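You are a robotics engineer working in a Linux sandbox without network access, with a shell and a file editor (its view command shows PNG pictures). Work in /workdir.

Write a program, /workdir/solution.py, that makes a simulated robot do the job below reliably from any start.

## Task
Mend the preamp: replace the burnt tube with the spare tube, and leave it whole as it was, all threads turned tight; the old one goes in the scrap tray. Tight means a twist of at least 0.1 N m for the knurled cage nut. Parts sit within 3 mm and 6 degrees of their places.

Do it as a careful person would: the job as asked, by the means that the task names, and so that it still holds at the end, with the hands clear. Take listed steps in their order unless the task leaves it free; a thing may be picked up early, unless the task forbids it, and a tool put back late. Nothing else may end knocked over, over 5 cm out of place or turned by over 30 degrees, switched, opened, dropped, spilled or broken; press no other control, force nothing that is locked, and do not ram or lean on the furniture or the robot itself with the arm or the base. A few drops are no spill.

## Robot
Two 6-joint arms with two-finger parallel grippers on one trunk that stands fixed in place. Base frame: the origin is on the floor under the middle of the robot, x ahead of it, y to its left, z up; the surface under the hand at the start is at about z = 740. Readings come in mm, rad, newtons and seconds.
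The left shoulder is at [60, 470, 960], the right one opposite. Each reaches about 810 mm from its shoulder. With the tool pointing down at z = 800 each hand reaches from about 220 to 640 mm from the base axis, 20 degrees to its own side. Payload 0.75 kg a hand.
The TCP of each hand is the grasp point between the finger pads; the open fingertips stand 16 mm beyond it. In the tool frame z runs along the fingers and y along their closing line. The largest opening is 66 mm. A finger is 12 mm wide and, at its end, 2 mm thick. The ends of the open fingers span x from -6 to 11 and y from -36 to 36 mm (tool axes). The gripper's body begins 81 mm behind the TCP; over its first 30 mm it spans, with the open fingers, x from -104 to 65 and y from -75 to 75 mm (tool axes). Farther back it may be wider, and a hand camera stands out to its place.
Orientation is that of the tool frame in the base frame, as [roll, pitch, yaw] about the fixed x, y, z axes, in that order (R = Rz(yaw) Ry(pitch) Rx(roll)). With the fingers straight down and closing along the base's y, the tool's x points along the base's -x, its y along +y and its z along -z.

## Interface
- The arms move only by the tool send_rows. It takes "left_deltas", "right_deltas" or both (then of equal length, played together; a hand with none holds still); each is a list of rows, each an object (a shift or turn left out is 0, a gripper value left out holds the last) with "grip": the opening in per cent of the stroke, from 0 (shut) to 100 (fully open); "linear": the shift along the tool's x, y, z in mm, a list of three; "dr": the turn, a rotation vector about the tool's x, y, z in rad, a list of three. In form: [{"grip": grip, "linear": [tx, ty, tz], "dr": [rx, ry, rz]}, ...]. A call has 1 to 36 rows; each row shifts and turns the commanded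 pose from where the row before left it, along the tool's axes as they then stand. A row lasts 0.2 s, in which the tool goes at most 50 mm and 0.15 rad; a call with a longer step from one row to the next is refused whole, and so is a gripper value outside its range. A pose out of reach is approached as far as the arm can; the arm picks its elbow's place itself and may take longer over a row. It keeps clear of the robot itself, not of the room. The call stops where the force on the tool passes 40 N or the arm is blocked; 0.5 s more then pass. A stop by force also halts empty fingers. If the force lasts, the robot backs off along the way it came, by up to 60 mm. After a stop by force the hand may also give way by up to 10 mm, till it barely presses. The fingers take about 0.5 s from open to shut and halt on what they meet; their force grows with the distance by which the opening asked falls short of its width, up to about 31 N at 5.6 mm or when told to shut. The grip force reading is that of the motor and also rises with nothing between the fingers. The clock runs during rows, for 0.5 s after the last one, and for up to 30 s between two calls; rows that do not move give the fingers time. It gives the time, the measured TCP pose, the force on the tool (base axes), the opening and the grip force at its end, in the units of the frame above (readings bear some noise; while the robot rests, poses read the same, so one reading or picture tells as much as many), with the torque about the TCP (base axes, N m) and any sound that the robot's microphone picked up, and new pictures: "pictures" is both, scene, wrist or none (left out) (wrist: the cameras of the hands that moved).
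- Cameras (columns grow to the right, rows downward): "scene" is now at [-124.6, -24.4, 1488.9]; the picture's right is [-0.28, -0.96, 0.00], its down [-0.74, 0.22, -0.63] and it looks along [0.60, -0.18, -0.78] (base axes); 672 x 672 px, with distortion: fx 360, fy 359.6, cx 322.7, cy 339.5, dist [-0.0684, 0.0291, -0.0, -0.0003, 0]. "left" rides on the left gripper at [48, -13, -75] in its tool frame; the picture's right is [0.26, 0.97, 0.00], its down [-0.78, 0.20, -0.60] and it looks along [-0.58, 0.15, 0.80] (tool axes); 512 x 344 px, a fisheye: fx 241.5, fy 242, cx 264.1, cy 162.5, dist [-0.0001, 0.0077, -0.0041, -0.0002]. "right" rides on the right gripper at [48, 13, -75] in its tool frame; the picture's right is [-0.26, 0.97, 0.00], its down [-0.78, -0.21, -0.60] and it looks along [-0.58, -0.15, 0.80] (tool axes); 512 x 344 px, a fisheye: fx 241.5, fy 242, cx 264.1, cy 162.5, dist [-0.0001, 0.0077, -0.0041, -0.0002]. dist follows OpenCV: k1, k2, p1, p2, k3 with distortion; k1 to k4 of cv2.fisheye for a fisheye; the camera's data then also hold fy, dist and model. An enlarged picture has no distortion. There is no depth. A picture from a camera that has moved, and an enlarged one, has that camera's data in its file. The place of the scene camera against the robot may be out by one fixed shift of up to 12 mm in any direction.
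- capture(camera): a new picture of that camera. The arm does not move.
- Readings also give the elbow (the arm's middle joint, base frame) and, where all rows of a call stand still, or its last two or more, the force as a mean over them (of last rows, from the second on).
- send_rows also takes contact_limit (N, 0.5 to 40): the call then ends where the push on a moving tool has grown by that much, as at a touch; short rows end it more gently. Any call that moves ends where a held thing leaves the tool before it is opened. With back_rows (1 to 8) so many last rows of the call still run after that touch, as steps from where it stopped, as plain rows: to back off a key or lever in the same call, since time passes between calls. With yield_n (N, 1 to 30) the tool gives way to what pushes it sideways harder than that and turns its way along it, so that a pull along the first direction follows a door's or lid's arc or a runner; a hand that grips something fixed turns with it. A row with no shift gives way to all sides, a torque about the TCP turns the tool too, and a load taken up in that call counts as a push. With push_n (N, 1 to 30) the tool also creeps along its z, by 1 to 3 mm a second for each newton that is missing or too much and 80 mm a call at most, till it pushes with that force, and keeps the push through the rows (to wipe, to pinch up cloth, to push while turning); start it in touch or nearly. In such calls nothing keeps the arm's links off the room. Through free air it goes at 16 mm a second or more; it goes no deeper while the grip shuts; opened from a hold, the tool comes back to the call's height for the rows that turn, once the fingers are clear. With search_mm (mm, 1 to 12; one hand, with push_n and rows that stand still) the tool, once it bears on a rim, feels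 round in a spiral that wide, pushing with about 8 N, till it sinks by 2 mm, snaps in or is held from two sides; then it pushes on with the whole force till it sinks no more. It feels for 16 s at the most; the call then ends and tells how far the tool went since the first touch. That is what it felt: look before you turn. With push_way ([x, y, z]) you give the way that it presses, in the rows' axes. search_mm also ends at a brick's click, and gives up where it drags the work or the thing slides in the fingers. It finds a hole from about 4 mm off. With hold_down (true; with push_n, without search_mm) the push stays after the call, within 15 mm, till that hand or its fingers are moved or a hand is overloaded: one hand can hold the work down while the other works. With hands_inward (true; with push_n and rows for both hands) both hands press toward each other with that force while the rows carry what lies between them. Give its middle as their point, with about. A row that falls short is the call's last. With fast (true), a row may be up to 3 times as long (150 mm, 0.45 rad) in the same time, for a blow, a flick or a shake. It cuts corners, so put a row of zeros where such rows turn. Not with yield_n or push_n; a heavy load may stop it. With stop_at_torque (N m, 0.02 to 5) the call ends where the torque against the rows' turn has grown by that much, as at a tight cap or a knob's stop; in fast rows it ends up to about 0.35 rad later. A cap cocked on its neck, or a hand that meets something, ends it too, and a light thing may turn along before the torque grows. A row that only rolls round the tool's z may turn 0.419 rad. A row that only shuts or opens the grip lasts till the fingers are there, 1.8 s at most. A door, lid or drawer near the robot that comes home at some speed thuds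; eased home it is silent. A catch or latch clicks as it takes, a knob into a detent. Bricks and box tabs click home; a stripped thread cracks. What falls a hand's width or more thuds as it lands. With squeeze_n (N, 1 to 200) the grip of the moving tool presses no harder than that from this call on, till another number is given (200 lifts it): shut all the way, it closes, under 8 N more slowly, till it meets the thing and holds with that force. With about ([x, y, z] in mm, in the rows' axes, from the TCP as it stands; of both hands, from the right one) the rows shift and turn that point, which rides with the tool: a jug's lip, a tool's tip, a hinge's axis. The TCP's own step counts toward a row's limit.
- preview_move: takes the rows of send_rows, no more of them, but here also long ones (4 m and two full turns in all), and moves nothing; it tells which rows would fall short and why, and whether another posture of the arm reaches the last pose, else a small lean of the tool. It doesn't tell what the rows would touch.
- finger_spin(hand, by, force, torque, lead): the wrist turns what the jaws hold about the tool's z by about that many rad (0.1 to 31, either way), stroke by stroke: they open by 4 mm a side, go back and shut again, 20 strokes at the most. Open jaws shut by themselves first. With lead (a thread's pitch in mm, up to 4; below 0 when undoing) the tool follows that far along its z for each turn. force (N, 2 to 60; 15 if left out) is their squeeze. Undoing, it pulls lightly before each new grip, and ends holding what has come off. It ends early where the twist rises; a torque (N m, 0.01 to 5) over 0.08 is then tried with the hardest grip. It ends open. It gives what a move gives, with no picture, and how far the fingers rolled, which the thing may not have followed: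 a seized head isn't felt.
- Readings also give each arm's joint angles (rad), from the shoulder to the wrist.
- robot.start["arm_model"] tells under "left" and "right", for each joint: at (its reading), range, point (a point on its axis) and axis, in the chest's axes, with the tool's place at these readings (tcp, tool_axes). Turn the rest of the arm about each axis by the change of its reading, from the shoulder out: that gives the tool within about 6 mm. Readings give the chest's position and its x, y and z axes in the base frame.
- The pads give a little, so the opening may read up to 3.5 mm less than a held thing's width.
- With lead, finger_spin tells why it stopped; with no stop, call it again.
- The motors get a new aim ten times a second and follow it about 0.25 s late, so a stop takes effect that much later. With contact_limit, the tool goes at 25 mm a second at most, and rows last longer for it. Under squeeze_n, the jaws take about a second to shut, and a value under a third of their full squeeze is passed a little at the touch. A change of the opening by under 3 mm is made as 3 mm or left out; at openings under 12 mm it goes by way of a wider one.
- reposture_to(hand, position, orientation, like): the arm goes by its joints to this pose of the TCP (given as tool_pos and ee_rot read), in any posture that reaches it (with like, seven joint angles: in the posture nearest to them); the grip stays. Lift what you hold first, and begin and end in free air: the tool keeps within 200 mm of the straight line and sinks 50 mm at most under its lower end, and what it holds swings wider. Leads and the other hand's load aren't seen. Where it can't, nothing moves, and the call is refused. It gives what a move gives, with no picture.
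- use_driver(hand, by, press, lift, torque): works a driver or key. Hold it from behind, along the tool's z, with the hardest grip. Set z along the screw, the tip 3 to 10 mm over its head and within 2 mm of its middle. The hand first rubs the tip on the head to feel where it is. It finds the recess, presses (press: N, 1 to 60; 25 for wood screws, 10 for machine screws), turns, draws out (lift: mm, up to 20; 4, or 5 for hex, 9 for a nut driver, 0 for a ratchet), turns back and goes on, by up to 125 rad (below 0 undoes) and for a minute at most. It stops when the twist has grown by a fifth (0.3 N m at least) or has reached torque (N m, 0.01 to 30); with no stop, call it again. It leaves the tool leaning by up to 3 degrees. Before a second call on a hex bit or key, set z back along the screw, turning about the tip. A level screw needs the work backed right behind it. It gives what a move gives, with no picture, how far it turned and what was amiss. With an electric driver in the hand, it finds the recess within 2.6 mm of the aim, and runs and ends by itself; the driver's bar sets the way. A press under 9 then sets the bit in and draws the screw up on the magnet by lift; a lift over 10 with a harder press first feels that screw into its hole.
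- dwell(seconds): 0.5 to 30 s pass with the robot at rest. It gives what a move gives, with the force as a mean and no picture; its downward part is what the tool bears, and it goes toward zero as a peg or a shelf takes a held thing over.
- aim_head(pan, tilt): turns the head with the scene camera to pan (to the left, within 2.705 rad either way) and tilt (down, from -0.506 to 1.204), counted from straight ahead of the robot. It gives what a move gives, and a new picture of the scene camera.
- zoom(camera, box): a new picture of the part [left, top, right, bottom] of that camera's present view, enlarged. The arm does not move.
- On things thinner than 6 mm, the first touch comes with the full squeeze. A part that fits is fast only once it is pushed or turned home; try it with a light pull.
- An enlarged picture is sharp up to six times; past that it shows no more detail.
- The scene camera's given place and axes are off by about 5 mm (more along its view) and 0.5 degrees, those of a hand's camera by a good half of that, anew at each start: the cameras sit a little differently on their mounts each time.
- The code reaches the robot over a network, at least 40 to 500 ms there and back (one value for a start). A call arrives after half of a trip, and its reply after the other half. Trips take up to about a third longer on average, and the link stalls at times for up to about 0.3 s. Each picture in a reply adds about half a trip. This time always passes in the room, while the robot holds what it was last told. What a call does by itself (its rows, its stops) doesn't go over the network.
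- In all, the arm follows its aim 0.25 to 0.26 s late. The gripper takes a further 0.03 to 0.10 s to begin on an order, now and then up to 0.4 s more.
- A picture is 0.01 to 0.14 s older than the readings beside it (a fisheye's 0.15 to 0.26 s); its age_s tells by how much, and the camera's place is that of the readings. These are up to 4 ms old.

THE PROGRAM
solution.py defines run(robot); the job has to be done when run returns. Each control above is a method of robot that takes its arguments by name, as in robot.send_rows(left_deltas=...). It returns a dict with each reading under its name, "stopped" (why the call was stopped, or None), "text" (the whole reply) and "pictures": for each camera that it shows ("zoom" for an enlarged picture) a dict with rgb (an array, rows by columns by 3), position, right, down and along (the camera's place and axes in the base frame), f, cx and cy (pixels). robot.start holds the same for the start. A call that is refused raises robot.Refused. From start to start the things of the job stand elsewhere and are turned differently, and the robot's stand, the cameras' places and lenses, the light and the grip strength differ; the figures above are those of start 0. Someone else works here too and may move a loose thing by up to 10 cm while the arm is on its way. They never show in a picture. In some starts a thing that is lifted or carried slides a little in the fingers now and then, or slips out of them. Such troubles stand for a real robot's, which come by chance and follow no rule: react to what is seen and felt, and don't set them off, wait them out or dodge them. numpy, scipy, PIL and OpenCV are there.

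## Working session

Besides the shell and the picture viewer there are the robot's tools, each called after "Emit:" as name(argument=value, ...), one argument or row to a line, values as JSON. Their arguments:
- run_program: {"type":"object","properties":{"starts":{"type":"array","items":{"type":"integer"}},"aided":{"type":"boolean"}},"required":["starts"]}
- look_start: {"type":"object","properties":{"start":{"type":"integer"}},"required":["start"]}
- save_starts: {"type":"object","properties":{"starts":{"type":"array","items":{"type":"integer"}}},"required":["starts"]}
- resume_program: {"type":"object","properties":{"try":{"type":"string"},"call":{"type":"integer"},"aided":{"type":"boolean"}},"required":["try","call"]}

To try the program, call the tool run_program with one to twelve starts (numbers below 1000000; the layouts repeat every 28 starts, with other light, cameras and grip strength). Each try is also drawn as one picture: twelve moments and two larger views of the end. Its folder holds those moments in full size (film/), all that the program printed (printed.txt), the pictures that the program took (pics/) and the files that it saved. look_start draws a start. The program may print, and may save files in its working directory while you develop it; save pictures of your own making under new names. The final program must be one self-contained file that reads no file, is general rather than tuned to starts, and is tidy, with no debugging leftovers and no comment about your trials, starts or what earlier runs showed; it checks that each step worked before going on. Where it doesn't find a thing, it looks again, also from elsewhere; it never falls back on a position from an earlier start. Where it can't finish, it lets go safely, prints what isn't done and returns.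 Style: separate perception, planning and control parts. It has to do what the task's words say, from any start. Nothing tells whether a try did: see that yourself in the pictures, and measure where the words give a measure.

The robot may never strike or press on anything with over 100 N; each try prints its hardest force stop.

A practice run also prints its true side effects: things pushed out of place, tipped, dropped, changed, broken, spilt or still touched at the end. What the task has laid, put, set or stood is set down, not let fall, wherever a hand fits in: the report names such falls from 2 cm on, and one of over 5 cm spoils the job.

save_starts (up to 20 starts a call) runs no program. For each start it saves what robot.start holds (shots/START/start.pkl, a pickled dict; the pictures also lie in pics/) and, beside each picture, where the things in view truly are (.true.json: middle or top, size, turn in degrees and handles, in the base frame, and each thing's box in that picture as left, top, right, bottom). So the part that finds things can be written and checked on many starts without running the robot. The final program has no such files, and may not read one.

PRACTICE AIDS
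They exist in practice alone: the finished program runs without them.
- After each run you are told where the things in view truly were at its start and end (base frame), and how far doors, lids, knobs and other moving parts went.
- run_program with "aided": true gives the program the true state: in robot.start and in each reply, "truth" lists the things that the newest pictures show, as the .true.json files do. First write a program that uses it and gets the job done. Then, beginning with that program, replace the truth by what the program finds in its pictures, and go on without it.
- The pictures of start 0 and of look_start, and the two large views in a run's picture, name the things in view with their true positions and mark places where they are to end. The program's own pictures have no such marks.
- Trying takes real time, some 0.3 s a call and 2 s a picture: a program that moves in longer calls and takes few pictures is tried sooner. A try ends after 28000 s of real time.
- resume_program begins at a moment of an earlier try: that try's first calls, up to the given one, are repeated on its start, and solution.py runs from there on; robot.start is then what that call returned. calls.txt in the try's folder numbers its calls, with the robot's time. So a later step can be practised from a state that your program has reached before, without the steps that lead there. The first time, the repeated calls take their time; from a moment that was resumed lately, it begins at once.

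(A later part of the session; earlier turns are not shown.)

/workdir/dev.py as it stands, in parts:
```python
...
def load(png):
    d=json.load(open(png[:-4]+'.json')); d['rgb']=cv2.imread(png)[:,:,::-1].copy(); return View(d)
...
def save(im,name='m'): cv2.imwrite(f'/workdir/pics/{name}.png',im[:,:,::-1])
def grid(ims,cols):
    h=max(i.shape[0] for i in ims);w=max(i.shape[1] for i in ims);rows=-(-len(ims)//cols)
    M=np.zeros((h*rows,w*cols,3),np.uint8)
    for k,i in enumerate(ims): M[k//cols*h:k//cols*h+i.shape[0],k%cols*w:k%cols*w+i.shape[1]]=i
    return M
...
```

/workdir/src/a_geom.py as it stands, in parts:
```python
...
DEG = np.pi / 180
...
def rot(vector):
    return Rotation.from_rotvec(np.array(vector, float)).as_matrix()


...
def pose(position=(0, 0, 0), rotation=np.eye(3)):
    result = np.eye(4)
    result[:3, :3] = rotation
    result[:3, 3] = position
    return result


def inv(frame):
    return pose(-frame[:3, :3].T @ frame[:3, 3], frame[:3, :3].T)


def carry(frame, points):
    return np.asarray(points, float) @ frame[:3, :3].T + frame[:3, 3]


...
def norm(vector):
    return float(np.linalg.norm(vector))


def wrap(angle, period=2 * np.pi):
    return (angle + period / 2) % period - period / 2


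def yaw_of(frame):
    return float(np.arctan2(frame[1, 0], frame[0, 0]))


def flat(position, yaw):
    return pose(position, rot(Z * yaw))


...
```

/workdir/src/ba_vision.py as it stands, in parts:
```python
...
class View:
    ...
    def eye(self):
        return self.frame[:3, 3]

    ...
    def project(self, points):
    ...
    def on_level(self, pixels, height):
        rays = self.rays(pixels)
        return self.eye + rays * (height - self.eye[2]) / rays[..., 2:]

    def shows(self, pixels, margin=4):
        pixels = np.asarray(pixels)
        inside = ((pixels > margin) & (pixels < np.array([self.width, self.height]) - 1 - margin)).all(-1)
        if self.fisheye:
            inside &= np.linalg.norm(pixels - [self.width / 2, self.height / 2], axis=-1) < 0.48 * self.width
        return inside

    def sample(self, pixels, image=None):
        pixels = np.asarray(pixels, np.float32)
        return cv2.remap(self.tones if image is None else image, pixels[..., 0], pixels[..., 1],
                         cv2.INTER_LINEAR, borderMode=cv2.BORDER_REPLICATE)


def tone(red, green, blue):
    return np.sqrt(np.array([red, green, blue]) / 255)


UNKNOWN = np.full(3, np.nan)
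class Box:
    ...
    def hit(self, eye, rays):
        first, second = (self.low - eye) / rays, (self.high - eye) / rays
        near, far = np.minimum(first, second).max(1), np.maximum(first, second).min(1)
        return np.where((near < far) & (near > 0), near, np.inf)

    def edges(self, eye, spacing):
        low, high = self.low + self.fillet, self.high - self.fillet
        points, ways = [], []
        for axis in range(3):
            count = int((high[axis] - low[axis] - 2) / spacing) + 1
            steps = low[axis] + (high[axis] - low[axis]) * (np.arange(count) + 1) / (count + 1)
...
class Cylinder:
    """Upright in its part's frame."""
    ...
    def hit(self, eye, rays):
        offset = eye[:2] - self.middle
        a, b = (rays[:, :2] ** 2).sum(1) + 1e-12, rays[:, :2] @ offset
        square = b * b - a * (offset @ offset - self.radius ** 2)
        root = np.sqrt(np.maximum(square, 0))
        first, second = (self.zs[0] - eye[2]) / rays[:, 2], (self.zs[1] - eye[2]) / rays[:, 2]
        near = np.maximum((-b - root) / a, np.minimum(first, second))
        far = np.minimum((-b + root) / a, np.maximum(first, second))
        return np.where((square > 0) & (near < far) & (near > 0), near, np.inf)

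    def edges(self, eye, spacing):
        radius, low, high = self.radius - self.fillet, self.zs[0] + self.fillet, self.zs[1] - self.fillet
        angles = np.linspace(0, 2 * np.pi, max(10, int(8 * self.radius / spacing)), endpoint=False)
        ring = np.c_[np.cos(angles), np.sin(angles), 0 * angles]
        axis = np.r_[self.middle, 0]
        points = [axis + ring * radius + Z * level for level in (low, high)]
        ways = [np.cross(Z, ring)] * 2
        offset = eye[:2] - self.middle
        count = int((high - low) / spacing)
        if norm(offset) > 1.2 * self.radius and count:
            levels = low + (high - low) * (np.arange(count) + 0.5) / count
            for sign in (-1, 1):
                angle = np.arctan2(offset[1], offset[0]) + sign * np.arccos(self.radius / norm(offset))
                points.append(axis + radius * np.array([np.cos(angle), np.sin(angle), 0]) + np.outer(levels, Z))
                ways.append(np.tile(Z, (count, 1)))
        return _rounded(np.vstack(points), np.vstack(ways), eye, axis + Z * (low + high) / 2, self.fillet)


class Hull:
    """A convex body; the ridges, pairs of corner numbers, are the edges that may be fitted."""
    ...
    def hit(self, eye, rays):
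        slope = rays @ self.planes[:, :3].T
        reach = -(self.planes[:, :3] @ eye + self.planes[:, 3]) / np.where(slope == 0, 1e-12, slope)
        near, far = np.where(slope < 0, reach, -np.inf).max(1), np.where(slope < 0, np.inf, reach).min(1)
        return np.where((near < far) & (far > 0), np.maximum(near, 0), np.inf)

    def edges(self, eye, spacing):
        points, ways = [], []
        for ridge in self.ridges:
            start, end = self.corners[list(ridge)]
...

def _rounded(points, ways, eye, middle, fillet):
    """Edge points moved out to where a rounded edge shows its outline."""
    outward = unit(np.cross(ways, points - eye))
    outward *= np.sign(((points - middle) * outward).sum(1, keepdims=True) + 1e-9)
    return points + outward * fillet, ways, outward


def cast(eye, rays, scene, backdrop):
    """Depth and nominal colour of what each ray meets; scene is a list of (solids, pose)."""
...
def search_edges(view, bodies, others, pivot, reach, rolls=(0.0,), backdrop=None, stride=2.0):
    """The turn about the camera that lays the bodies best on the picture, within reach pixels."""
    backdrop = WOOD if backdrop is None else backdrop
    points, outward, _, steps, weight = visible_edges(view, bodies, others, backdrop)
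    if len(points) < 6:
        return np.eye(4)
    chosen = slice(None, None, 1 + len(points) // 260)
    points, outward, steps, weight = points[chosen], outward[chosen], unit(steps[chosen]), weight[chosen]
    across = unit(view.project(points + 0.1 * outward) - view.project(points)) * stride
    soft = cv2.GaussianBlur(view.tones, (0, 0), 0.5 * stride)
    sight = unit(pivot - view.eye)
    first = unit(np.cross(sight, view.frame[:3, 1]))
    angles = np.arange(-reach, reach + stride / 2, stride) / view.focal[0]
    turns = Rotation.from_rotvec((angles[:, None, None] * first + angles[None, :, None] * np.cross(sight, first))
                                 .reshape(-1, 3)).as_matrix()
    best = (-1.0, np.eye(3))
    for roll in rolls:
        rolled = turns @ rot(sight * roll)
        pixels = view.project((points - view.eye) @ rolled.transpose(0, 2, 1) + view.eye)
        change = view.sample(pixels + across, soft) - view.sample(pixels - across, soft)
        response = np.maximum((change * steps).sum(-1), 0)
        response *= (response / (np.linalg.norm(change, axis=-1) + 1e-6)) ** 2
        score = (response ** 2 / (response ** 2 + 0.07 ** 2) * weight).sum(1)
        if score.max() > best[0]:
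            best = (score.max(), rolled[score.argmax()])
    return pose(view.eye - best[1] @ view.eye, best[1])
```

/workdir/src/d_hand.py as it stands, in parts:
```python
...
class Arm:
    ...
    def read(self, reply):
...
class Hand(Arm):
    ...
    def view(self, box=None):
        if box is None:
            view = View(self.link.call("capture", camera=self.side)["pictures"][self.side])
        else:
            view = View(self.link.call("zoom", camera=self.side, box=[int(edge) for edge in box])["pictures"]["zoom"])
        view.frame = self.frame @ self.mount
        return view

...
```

View /workdir/pics/m.png

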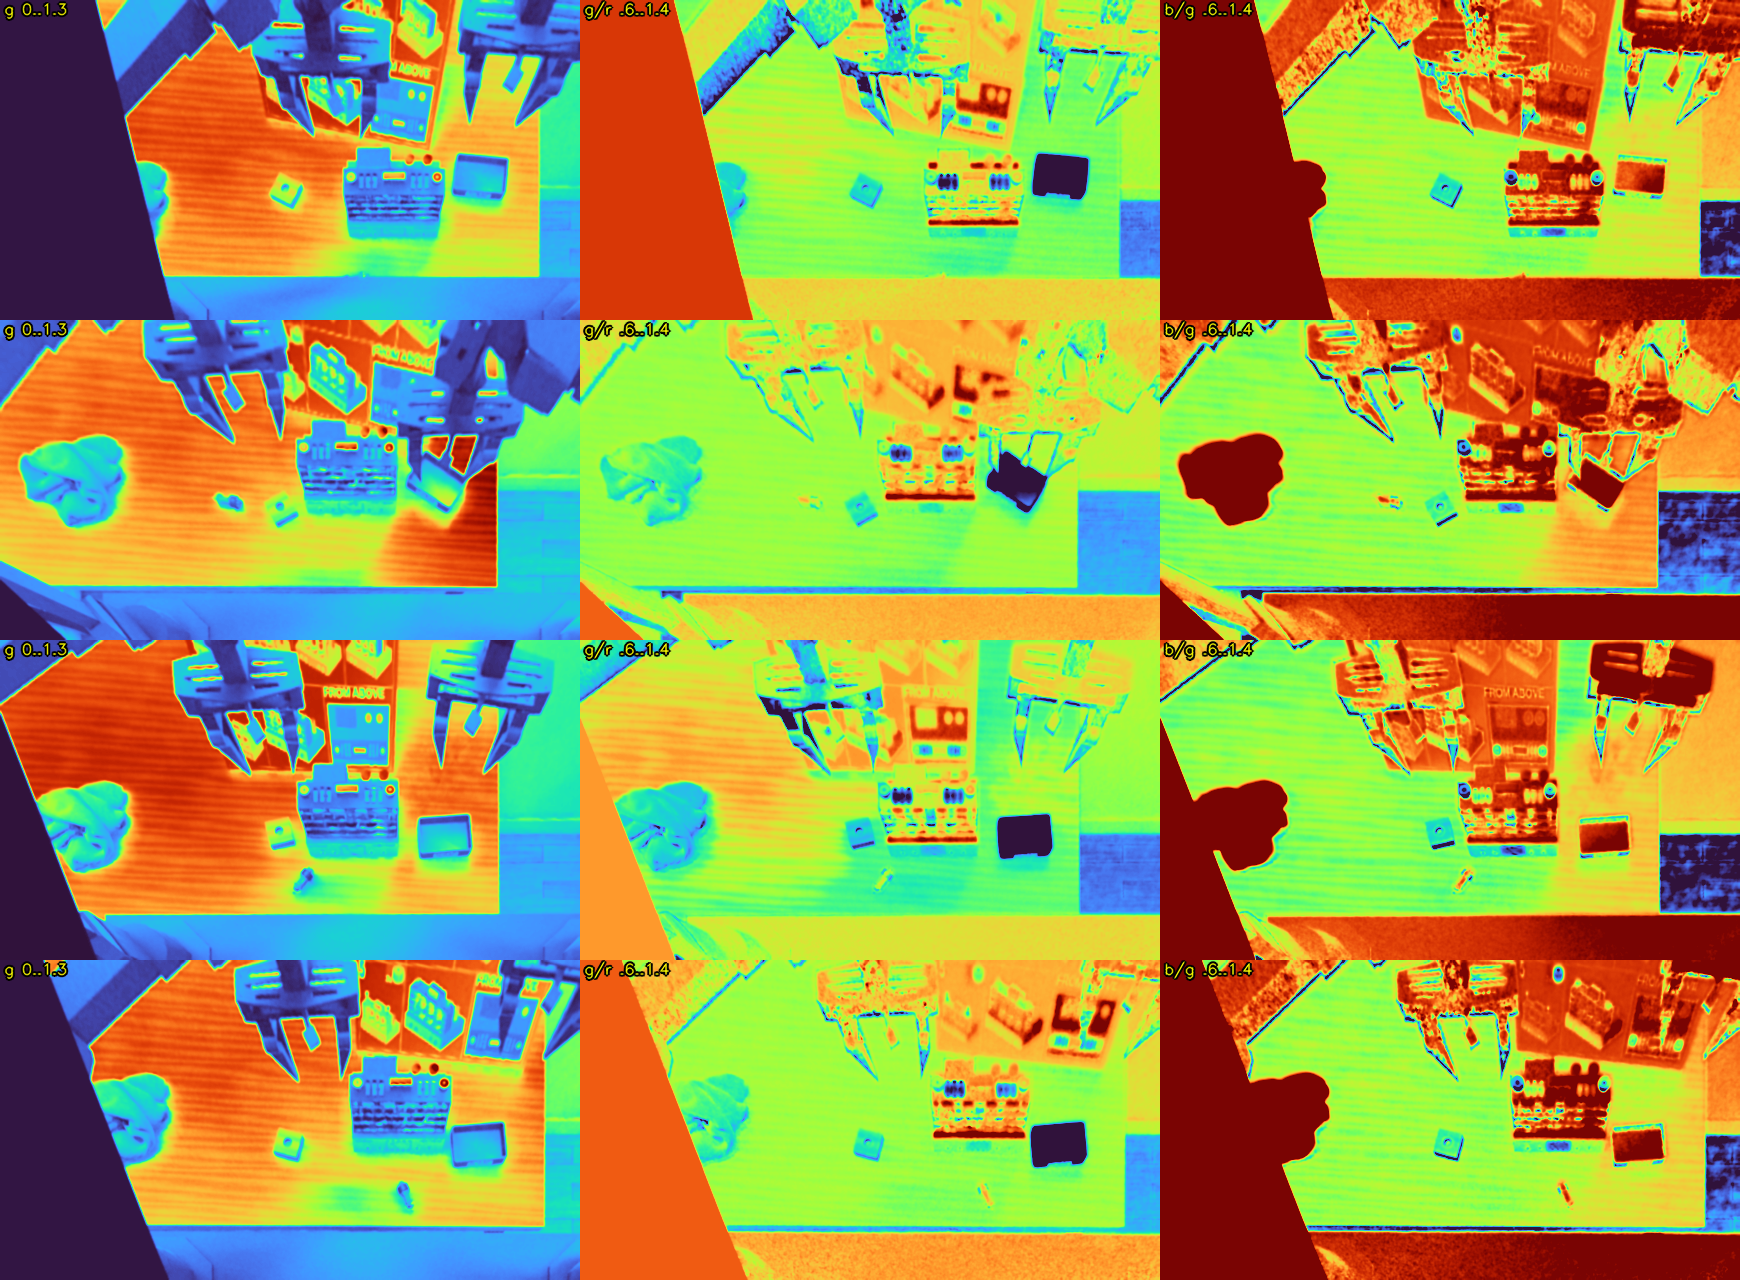

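```bash
cd /workdir && cp -r src src_v1 && python3 - <<'EOF'
import re
s=open('src/ba_vision.py').read()
s=s.replace('''        return np.where((near < far) & (near > 0), near, np.inf)

    def edges(self, eye, spacing):
        low, high = self.low + self.fillet''','''        return np.where((near < far) & (near > 0), near, np.inf)

    def distance(self, points):
        return _outside(np.maximum(self.low - points, points - self.high))

    def edges(self, eye, spacing):
        low, high = self.low + self.fillet''')
s=s.replace('''        return np.where((square > 0) & (near < far) & (near > 0), near, np.inf)
''','''        return np.where((square > 0) & (near < far) & (near > 0), near, np.inf)

    def distance(self, points):
        radial = np.linalg.norm(points[..., :2] - self.middle, axis=-1) - self.radius
        return _outside(np.stack([radial, np.maximum(self.zs[0] - points[..., 2], points[..., 2] - self.zs[1])], -1))
''')
s=s.replace('''        return np.where((near < far) & (far > 0), np.maximum(near, 0), np.inf)
''','''        return np.where((near < far) & (far > 0), np.maximum(near, 0), np.inf)

    def distance(self, points):
        return (points @ self.planes[:, :3].T + self.planes[:, 3]).max(-1)
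''')
s=s.replace('''def _rounded(''','''def _outside(excess):
    """The signed distance from a body, given by how far points exceed it along each of its axes."""
    return np.linalg.norm(np.maximum(excess, 0), axis=-1) + np.minimum(excess.max(-1), 0)


def _rounded(''')
open('src/ba_vision.py','w').write(s)
s=open('src/a_geom.py').read()
s=s.replace('''def yaw_of(''','''def ramp(values, zero, one):
    return np.clip((values - zero) / (one - zero), 0, 1)


def lattice(xs, ys, zs, spacing):
    """Points that fill a box, its faces included; each extent is a pair of limits or one number."""
    lines = [np.linspace(np.min(extent), np.max(extent), int(np.ceil(np.ptp(extent) / spacing)) + 1)
             for extent in (xs, ys, zs)]
    return np.stack(np.meshgrid(*lines, indexing="ij"), -1).reshape(-1, 3)


def angles(count):
    return np.linspace(-np.pi, np.pi, count, endpoint=False)


def yaw_of(''')
open('src/a_geom.py','w').write(s)
s=open('src/ba_vision.py').read()
s=s.replace('''        angles = np.linspace(0, 2 * np.pi, max(10, int(8 * self.radius / spacing)), endpoint=False)
        ring = np.c_[np.cos(angles), np.sin(angles), 0 * angles]
''','''        around = angles(max(10, int(8 * self.radius / spacing)))
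        ring = np.c_[np.cos(around), np.sin(around), 0 * around]
''').replace('''    angles = np.arange(-reach, reach + stride / 2, stride) / view.focal[0]
    turns = Rotation.from_rotvec((angles[:, None, None] * first + angles[None, :, None] * np.cross(sight, first))''','''    aside = np.arange(-reach, reach + stride / 2, stride) / view.focal[0]
    turns = Rotation.from_rotvec((aside[:, None, None] * first + aside[None, :, None] * np.cross(sight, first))''')
open('src/ba_vision.py','w').write(s)
EOF
cat > src/bb_parts.py <<'EOF'


# ======================================================================
# Perception: models of the things
# ======================================================================

WOOD, BLACK, TEAL, GREY = tone(225, 180, 125), tone(40, 37, 40), tone(50, 75, 85), tone(88, 82, 76)
RED, GOLD, SILVER, CREAM = tone(140, 58, 40), tone(190, 145, 40), tone(190, 180, 175), tone(140, 115, 85)
IVORY, STEEL, BROWN, SCARLET = tone(170, 155, 130), tone(70, 85, 90), tone(160, 112, 68), tone(185, 48, 42)

TABLE = 740.0
POST_Y, SOCKET_YS = 88.0, (-47.0, 0.0, 47.0)
DECK, POST_TOP, TUBE_FOOT, BAR_FOOT, CAGE_FOOT, NUT_FOOT = 50.3, 143.0, 52.0, 123.0, 51.0, 135.0
NUT_HEIGHT, BAR_HEIGHT, CAGE_TOP, HANDLE_TOP, TUBE_HEIGHT, TRAY_FLOOR = 12.0, 9.0, 84.0, 100.5, 77.0, 4.0


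def finger_solids(opening, colour=UNKNOWN, margin=0.0):
    """Both fingers in the tool frame, grown by margin."""
    solids = []
    for side in (-1, 1):
        wedge = np.array([(-1.1, 0, 15), (8.4, 0, 15), (-1.1, 2.4, 15), (8.4, 2.4, 15),
                          (-20.8, 5.4, -40), (19, 5.4, -40), (-20.8, 27.5, -40), (19, 27.5, -40)])
        wedge += margin * np.array([(x, y, z) for z in (1, 0) for y in (-1, 1) for x in (-1, 1)])
        root = np.array([(x, y, z) for y in (5, 29) for x, z in
                         ((17, -32), (25, -33), (30, -39), (30, -48), (22, -80), (-28, -80), (-28, -52), (-21, -38))],
                        float)
        for corners in (wedge, root):
            corners[:, 1] = side * (corners[:, 1] + opening / 2)
        solids += [Hull(wedge, colour, () if margin else ((0, 1), (0, 4), (3, 7))), Hull(root)]
    return solids


def patch(xs, ys, z, spacing=4.0):
    return lattice(xs, ys, z, spacing)


def border(xs, ys, z, spacing=4.0):
    return np.vstack([patch(x, ys, z, spacing) for x in xs] + [patch(xs, y, z, spacing) for y in ys])


def circle(radius, z, x=0.0, y=0.0):
    around = angles(12)
    return np.c_[x + radius * np.cos(around), y + radius * np.sin(around), z + 0 * around]


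class Thing:
    """A thing with its model and its place in the frame of what bears it: the preamp, a hand, or the table.

    solids are what the cameras see and bulk is what the hands keep clear of. rest is its frame against
    the spot where it lies on the table. marks are level sets of points over that spot, each with the
    shade it shows. A turn by period about the upright leaves it looking the same.
    """

    solids, bulk, marks, rest, period, weight = [], [], [], np.eye(4), 2 * np.pi, 0.0

    def __init__(self, name, place=None, bearer=None):
        self.name, self.place, self.bearer = name, place, bearer
        self.doubt = 5.0

    @property
    def frame(self):
        return self.place if self.bearer is None else self.bearer.frame @ self.place

    @property
    def body(self):
        return self.solids, self.frame

    @property
    def spot(self):
        return self.frame @ inv(self.rest)

    def put(self, frame):
        self.place = frame if self.bearer is None else inv(self.bearer.frame) @ frame

    def hand_to(self, bearer):
        frame = self.frame
        self.bearer = bearer
        self.put(frame)

    def lay(self, spot, level=TABLE):
        self.bearer, self.place = None, flat((*spot[:2, 3], level), yaw_of(spot)) @ self.rest


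class Preamp(Thing):
    """Without its loose parts; the origin lies on the table under the middle socket, x points to its back."""

    bulk = [Box((-39, 116), (-110, 110), (1, DECK), TEAL, 1.5),
            Box((60.9, 107.7), (7.2, 82.7), (40, 95.8), BLACK, 4),
            *(Cylinder(86, y, 12, (40, 90.3), SILVER, 2) for y in (-35.3, -75.2)),
            *(Cylinder(0, y, 4.8, (40, BAR_FOOT - 2), STEEL) for y in (-POST_Y, POST_Y)),
            *(Cylinder(0, y, 2.9, (BAR_FOOT - 2, POST_TOP - 2), UNKNOWN, weight=0) for y in (-POST_Y, POST_Y))]
    solids = [*bulk, Box((-39.4, -39), (-109, 109), (2, DECK - 1), CREAM, weight=0),
              *(Cylinder(0, y, 17, (40, 62.3), IVORY) for y in SOCKET_YS)]
    marks = [("pale", np.vstack([circle(6, 90, 86, y) for y in (-35.3, -75.2)])),
             ("dark", patch((70, 102), (14, 76), 95)),
             ("teal", patch(-34, (-104, 104), DECK)),
             ("not dark", np.vstack([patch((-39, 0), y, 0) for y in (-124, 124)]))]
    closed_marks = [*marks, ("pale", patch((-2, 2), (-18, 18), CAGE_FOOT + HANDLE_TOP)),
                    ("dark", border((-22, 22), (-102, 102), NUT_FOOT))]


class Cage(Thing):
    ends = sorted([side * slot + edge for side in (-1, 1) for slot in (40, 54, 68) for edge in (-3.7, 3.7)] + [-106, 106])
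    sheet = (CAGE_TOP - 1.5, CAGE_TOP)
    handle = Box((-6.5, 6.5), (-23, 23), (CAGE_TOP - 2, HANDLE_TOP), SILVER, 2)
    solids = [handle]
    for first in range(0, len(ends), 2):
        solids.append(Box((-17, 17), ends[first:first + 2], sheet, BLACK))
    for side in (-1, 1):
        solids += [Box((side * 17, side * 28), (-106, 106), sheet, BLACK),
                   Box((-28, 28), (side * 103, side * 106), (0, sheet[0]), BLACK),
                   Box((side * 24, side * 27), (-103, 103), (2, sheet[0] - 1), UNKNOWN, weight=0)]
    bulk = [handle, Box((-28, 28), (-106, 106), (0, CAGE_TOP), BLACK)]
    marks = [("pale", patch((-2, 2), (-18, 18), HANDLE_TOP)), ("dark", border((-22, 22), (-100, 100), CAGE_TOP)),
             ("not dark", border((-42, 42), (-122, 122), CAGE_TOP))]
    period, weight = np.pi, 2.8


class Bar(Thing):
    bulk = [Box((-12.2, 12.2), (-98, 98), (0, BAR_HEIGHT), RED)]
    solids = [*bulk, *(Cylinder(0, y, radius, (BAR_HEIGHT - 0.1, BAR_HEIGHT + 0.05), BLACK, weight=0.6)
                       for y, radius in ((-POST_Y, 3.4), (POST_Y, 3.4), *((y, 5.0) for y in SOCKET_YS)))]
    marks = [("red", border((-8, 8), (-93, 93), BAR_HEIGHT)), ("not red", border((-24, 24), (-110, 110), BAR_HEIGHT))]
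    period, weight = np.pi, 0.5


class Nut(Thing):
    bulk = [Cylinder(0, 0, 9.65, (0, NUT_HEIGHT), GOLD)]
    solids = [*bulk, Cylinder(0, 0, 2.5, (NUT_HEIGHT - 0.1, NUT_HEIGHT + 0.05), BLACK)]
    marks = [("gold", circle(6, NUT_HEIGHT)), ("not gold", circle(20, NUT_HEIGHT / 2))]
    period, weight = 0.0, 0.3


class Tube(Thing):
    """The origin lies between the ends of the pins, z points to the tip."""

    solids = [Cylinder(0, 0, 7.5, (0, 11.5), UNKNOWN, weight=0), Cylinder(0, 0, 14.5, (11.5, 27), BLACK, 1),
              Cylinder(0, 0, 7.3, (31, 54), GREY, weight=0.7), Cylinder(0, 0, 12, (54, 69), UNKNOWN, weight=0)]
    bulk = [Cylinder(0, 0, 9, (0, 12), BLACK), Cylinder(0, 0, 14, (12, 63), BLACK),
            Cylinder(0, 0, 9, (63, 70), BLACK), Cylinder(0, 0, 2.5, (70, TUBE_HEIGHT), BLACK)]
    rest = pose((-38.5, 0, 15.3), rot(Y * 92.5 * DEG))
    marks = [("dark", patch((-24, -14), (-11, 11), 14, 2.5)), ("dim", patch((-6, 14), (-4, 4), 14, 2.5)),
             ("not dark", np.vstack([patch((-2, 14), y, 14) for y in (-14, 14)])),
             ("wood", border((-50, 48), (-26, 26), 8))]
    weight = 0.4


class Tray(Thing):
    bulk = [Box((-65, 65), (-45, 45), (0, TRAY_FLOOR), SCARLET),
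            *(Box((side * 62, side * 65), (-45, 45), (0, 26), SCARLET) for side in (-1, 1)),
            *(Box((-65, 65), (side * 42, side * 45), (0, 26), SCARLET) for side in (-1, 1))]
    solids = bulk
    marks = [("red", border((-60, 60), (-40, 40), 26)), ("red", patch((-40, 40), (-24, 24), 26, 8)),
             ("not red", border((-72, 72), (-52, 52), 26))]
    period = np.pi


class Stand(Thing):
    bulk = [Box((-30, 30), (-30, 30), (0, 18), BROWN)]
    solids = [*bulk, Cylinder(0, 0, 10.5, (17.9, 18.05), tone(95, 62, 35))]
    marks = [("brown", border((-24, 24), (-24, 24), 18)), ("dim", circle(5, 18)),
             ("not brown", border((-42, 42), (-42, 42), 12)), ("wood", border((-46, 46), (-46, 46), 6))]
    period = np.pi / 2


class Leaflet(Thing):
    """The folded card behind the preamp; the origin is the middle of its front foot."""

    bulk = [Hull([(x, y, z) for y in (-210, 210) for x, z in ((0, 0), (193, 0), (125, 265), (135, 265))])]
    solids = bulk
    marks = [("paper", patch(8, (-200, 200), 12)), ("not paper", patch(-14, (-200, 200), 0)),
             *(("paper", np.vstack([patch(z / 2, y, z) for y in (-203, 203)])) for z in (60, 140)),
             *(("not paper", np.vstack([patch(z / 2, y, z) for y in (-225, 225)])) for z in (30, 90))]
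EOF
cat > src/bc_find.py <<'EOF'


# ======================================================================
# Perception: finding things by their colours
# ======================================================================

BENCH = (120.0, 860.0), (-480.0, 820.0)


def level_grid(area, level, cell):
    xs, ys = (np.arange(low, high + cell, cell) for low, high in area)
    return np.stack(np.meshgrid(xs, ys, [level], indexing="ij"), -1)[:, :, 0]


class Shades:
    """How much each pixel looks like each kind of surface (0 to 1), judged against the table's colour."""

    def __init__(self, view, covers=()):
        self.view = view
        pixels = np.stack(np.meshgrid(np.arange(0, view.width, 4), np.arange(0, view.height, 4)), -1) + 1.5
        rays = view.rays(pixels.reshape(-1, 2))
        hidden = np.isfinite(cast(view.eye, rays, covers, WOOD)[0]).reshape(pixels.shape[:2])
        hidden |= ~view.shows(pixels, 1)
        ground = view.on_level(pixels, TABLE)
        bench = ~hidden & (rays[:, 2].reshape(hidden.shape) < -0.2)
        for axis, (low, high) in enumerate(BENCH):
            bench &= (ground[..., axis] > low) & (ground[..., axis] < high)
        self.seen = cv2.resize((~hidden).astype(np.float32), (view.width, view.height))
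        colours = 255 * view.tones ** 2 + 2
        table = self._table_colour(view.sample(pixels, colours)[bench])
        red, light, blue = (colours / table).transpose(2, 0, 1)
        green, blue = light / red, blue / light
        cool = green * blue
        self.maps = {
            "dark": ramp(light, 0.55, 0.36) * ramp(cool, 0.85, 1.1),
            "dim": ramp(light, 0.72, 0.5),
            "red": ramp(green, 0.8, 0.66),
            "gold": ramp(blue, 0.86, 0.68) * ramp(green, 0.74, 0.84) * ramp(light, 0.15, 0.3),
            "teal": ramp(green, 1.1, 1.35),
            "pale": ramp(cool, 1.1, 1.3) * ramp(light, 0.4, 0.7),
            "paper": ramp(cool, 1.12, 1.3) * ramp(green, 1.0, 1.1),
            "brown": ramp(green, 0.98, 0.9) * ramp(green, 0.7, 0.8) * ramp(light, 0.95, 0.8),
            "wood": (ramp(light, 0.3, 0.45) * ramp(green, 0.76, 0.84) * ramp(green, 1.28, 1.2)
                     * ramp(blue, 0.72, 0.82) * ramp(blue, 1.4, 1.28))}

    @staticmethod
    def _table_colour(colours):
        red, green, blue = colours.T
        woody = colours[(green > 0.62 * red) & (green < 0.93 * red) & (blue > 0.35 * red) & (blue < 0.74 * red) & (red > 60)]
        if len(woody) < 30:
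            return (255 * WOOD ** 2).astype(np.float32)
        return np.median(woody[woody[:, 0] >= np.median(woody[:, 0])], axis=0)

    def at(self, shade, points, unseen=0.5):
        """The shade where the points show; a shade's name may begin with 'not'."""
        pixels = self.view.project(points)
        value = self.view.sample(pixels, self.maps[shade.removeprefix("not ")])
        seen = self.view.sample(pixels, self.seen) * self.view.shows(pixels, 1)
        return seen * (1 - value if shade.startswith("not ") else value) + (1 - seen) * unseen

    def matches(self, marks, area, yaws, level=TABLE, cell=3.0, count=3):
        """The spots in the area where the marks fit best, each with its score (0 to 1)."""
        pad = int(max(np.linalg.norm(points[:, :2], axis=1).max() for _, points in marks) / cell) + 2
        wide = [(low - pad * cell, high + pad * cell) for low, high in area]
        plans = [self.at(shade, level_grid(wide, level + points[0, 2], cell), 0.4).astype(np.float32)
                 for shade, points in marks]
        scores = np.ones((len(yaws), plans[0].shape[0] - 2 * pad, plans[0].shape[1] - 2 * pad), np.float32)
        for score, yaw in zip(scores, yaws):
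            for plan, (_, points) in zip(plans, marks):
                kernel = np.zeros((2 * pad + 1, 2 * pad + 1), np.float32)
                cells = np.round(points @ rot(Z * yaw).T / cell).astype(int) + pad
                np.add.at(kernel, (cells[:, 0], cells[:, 1]), 1 / len(points))
                score *= np.maximum(cv2.matchTemplate(plan, kernel, cv2.TM_CCORR), 0)
        found, near = [], int(30 / cell)
        for _ in range(count):
            turn, row, column = np.unravel_index(scores.argmax(), scores.shape)
            spot = flat((area[0][0] + row * cell, area[1][0] + column * cell, level), yaws[turn])
            found.append((float(scores.max()) ** (1 / len(marks)), spot))
            alike = np.abs(wrap(np.array(yaws) - yaws[turn])) < np.pi / 2
            scores[alike, max(row - near, 0):row + near, max(column - near, 0):column + near] = 0
        return found


def yaws_of(thing, step=9 * DEG):
    return np.arange(0, thing.period + 1e-6 - step / 2, step) if thing.period else [0.0]


class FreeTable:
    """How far each point of the table is from anything that is not bare wood."""

    CELL = 4.0

    def __init__(self, shades):
        bare = shades.at("wood", level_grid(BENCH, TABLE, self.CELL), unseen=0) > 0.5
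        bare = cv2.morphologyEx(bare.astype(np.uint8), cv2.MORPH_CLOSE, np.ones((2, 2), np.uint8))
        bare[[0, -1], :], bare[:, [0, -1]] = 0, 0
        self.room = cv2.distanceTransform(bare, cv2.DIST_L2, 5) * self.CELL

    def distance(self, points):
        cells = np.round((points[..., :2] - [BENCH[0][0], BENCH[1][0]]) / self.CELL).astype(int)
        cells = np.clip(cells, 0, np.array(self.room.shape) - 1)
        return self.room[cells[..., 0], cells[..., 1]]
EOF
cat > t11.py <<'EOF'
from dev import *
import time
def T(n):
    out=[]
    for f in glob.glob(f'shots/{n}/pics/*.true.json'):
        d=json.load(open(f)); out+=d if isinstance(d,list) else d.get('things',d)
    return {t['name']:t for t in out if 'centre' in t}
ims=[]
for n in range(14):
    v=load(glob.glob(f'shots/{n}/pics/*scene.png')[0]); t0=time.time(); S=Shades(v); tr=T(n); line=f'{n:2} '; bodies=[]
    for K,name,marks,yaws in ((Preamp,'burnt tube',Preamp.closed_marks,None),(Tray,'scrap tray',None,None),(Stand,'tube stand',None,None),(Tube,'spare tube',None,None),(Leaflet,'preamp leaflet',None,np.arange(-36,37,4)*DEG)):
        th=K(name); m=S.matches(marks or th.marks,BENCH,yaws_of(th,6*DEG if K is Preamp else 9*DEG) if yaws is None else yaws,cell=3 if K in(Tube,Stand) else 4)
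        th.lay(m[0][1]); bodies.append(th.body)
        e=(m[0][1][:2,3]-tr[name]['centre'][:2]).round() if name in tr else '?'
        ye=np.degrees(wrap(yaw_of(m[0][1])-(tr[name]['yaw']+(0 if K in(Tray,Stand) else -90 if K is Tube else 90))*DEG,th.period)) if name in tr else 0
        other=[s for s,f in m[1:] if norm(f[:3,3]-m[0][1][:3,3])>30] or [0]
        line+=f'| {K.__name__[:3]} {m[0][0]:.2f}/{other[0]:.2f} {e} {ye:.0f} '
    print(line,round(time.time()-t0,1))
    if n in(1,3,5,7):
        im=cv2.resize(v.rgb,None,fx=2,fy=2); lf=bodies[-1]
        for u in v.project(carry(lf[1],lf[0][0].corners)): cv2.circle(im,tuple(np.int32(u*2)),4,(0,255,0),-1)
        c=tr['preamp leaflet']; F=flat((*c['centre'][:2],740),(c['yaw']+90)*DEG)@pose((-96.5,0,0))
        for u in v.project(carry(F,lf[0][0].corners)): cv2.circle(im,tuple(np.int32(u*2)),4,(255,0,0),-1)
        c=np.int32(v.project(F[:3,3]+[0,0,100])*2); ims.append(im[max(c[1]-220,0):c[1]+200,max(c[0]-280,0):c[0]+280])
save(grid(ims,2))
EOF
python3 t11.py
```

```text
 0 | Pre 0.95/0.73 [-13.   8.] 0 | Tra 0.96/0.00 [-19.  11.] -3 | Sta 0.97/0.79 [-12.   4.] 0 | Tub 0.98/0.96 [ 466. -381.] -107 | Lea 0.89/0.86 ? 0  1.1
 1 | Pre 0.94/0.67 [-7. 12.] 0 | Tra 0.96/0.00 [-15.  14.] -4 | Sta 0.94/0.79 [-4. 10.] -10 | Tub 0.97/0.96 [367.  10.] 66 | Lea 0.93/0.86 [-97. -23.] 1  1.1
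 2 | Pre 0.94/0.71 [-5. 12.] 0 | Tra 0.93/0.73 [-14.  17.] -3 | Sta 0.99/0.80 [-4.  8.] -3 | Tub 0.96/0.96 [240. -10.] 127 | Lea 0.84/0.82 ? 0  1.1
 3 | Pre 0.92/0.75 [-13.   8.] 0 | Tra 0.99/0.77 [-20.  13.] -2 | Sta 0.99/0.78 [-13.   6.] -3 | Tub 0.96/0.94 [ 265. -225.] -90 | Lea 0.87/0.84 [-105.   24.] -6  1.1
 4 | Pre 0.95/0.78 [ 1. -4.] 0 | Tra 0.96/0.78 [-3. -2.] -4 | Sta 0.98/0.79 [ 0. -4.] -2 | Tub 0.94/0.94 [  99. -489.] -172 | Lea 0.86/0.85 ? 0  1.0
 5 | Pre 0.94/0.69 [-11.   8.] 0 | Tra 0.96/0.00 [-18.  11.] 5 | Sta 0.90/0.81 [-10.   2.] -4 | Tub 0.98/0.96 [ 368. -413.] 38 | Lea 0.82/0.77 [-10.  15.] -7  1.0
 6 | Pre 0.89/0.73 [ -1. -12.] 0 | Tra 0.96/0.00 [-6.  1.] 4 | Sta 0.99/0.79 [-1. -4.] -3 | Tub 0.98/0.96 [380. 228.] -8 | Lea 0.88/0.85 ? 0  1.1
 7 | Pre 0.94/0.76 [-11.  -6.] 0 | Tra 0.97/0.00 [-16.   4.] 3 | Sta 0.97/0.80 [-12.  -8.] 4 | Tub 0.96/0.94 [ 317. -298.] -97 | Lea 0.84/0.83 [-113.   11.] -2  1.2
 8 | Pre 0.93/0.78 [-9.  2.] 0 | Tra 0.93/0.00 [-16.   6.] 2 | Sta 0.95/0.81 [-8.  0.] -2 | Tub 0.97/0.95 [ 346. -445.] -106 | Lea 0.90/0.84 [-92.  10.] 2  1.2
 9 | Pre 0.95/0.67 [ 3. -2.] 0 | Tra 0.97/0.00 [-1.  0.] 3 | Sta 0.98/0.78 [ 3. -3.] -5 | Tub 0.96/0.96 [444.   9.] -54 | Lea 0.88/0.85 ? 0  1.3
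10 | Pre 0.96/0.69 [5. 8.] 0 | Tra 0.96/0.00 [-3.  7.] -1 | Sta 0.97/0.82 [2. 9.] -1 | Tub 0.96/0.96 [306.  29.] 166 | Lea 0.95/0.91 [-83.   9.] 2  1.3
11 | Pre 0.92/0.72 [-9. -6.] 0 | Tra 0.96/0.00 [-16.   1.] 2 | Sta 0.98/0.80 [-13. -11.] -1 | Tub 0.95/0.93 [ 390. -327.] -154 | Lea 0.91/0.86 [-112.    6.] 3  1.2
12 | Pre 0.94/0.69 [-1.  4.] 0 | Tra 0.95/0.00 [-4.  7.] 2 | Sta 0.98/0.79 [-1.  4.] 3 | Tub 0.96/0.94 [ 416. -399.] 29 | Lea 0.92/0.88 ? 0  1.2
13 | Pre 0.92/0.69 [-13.  -2.] 0 | Tra 0.98/0.79 [-18.   0.] -1 | Sta 0.96/0.82 [ -8. -10.] 1 | Tub 0.94/0.94 [342. 154.] 168 | Lea 0.92/0.87 ? 0  1.3
```

View /workdir/pics/m.png

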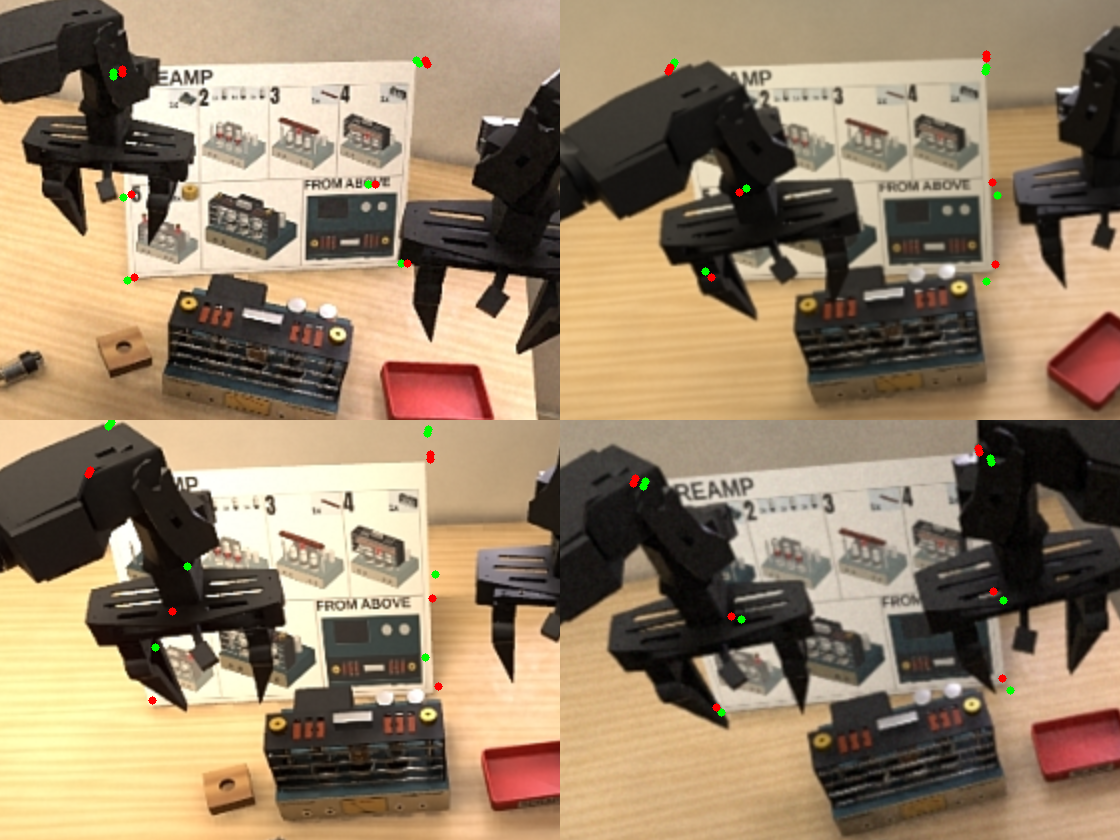

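```bash
cd /workdir && python3 - <<'EOF'
from dev import *
ims=[]
eye=np.array([-125,0,1489.])
for v in (pickle.load(open('runs/018_start2/view205.pkl','rb')),pickle.load(open('runs/018_start2/view171.pkl','rb')),pickle.load(open('runs/018_start2/view200.pkl','rb')),pickle.load(open('runs/020_start2/view246.pkl','rb'))[0]):
    im=cv2.resize(np.uint8(255*(v.rgb/255)**.55),None,fx=1.5,fy=1.5)
    for z,col in ((760,(255,0,0)),(800,(0,255,0)),(840,(0,255,255)),(880,(255,255,0))):
        x=eye[0]+(217-eye[0])*(eye[2]-z)/(eye[2]-740)
        for u in v.project(np.array([(x,y,z) for y in range(-500,600,25)],float)): cv2.circle(im,tuple(np.int32(u*1.5)),2,col,-1)
    ims.append(im); print(v.eye)
save(grid(ims,2))
EOF
```

```text
[ 473.49   33.13 1011.67]
[359.89  24.98 980.63]
[302.46   1.78 888.69]
[ 314.1   270.44 1072.77]
```

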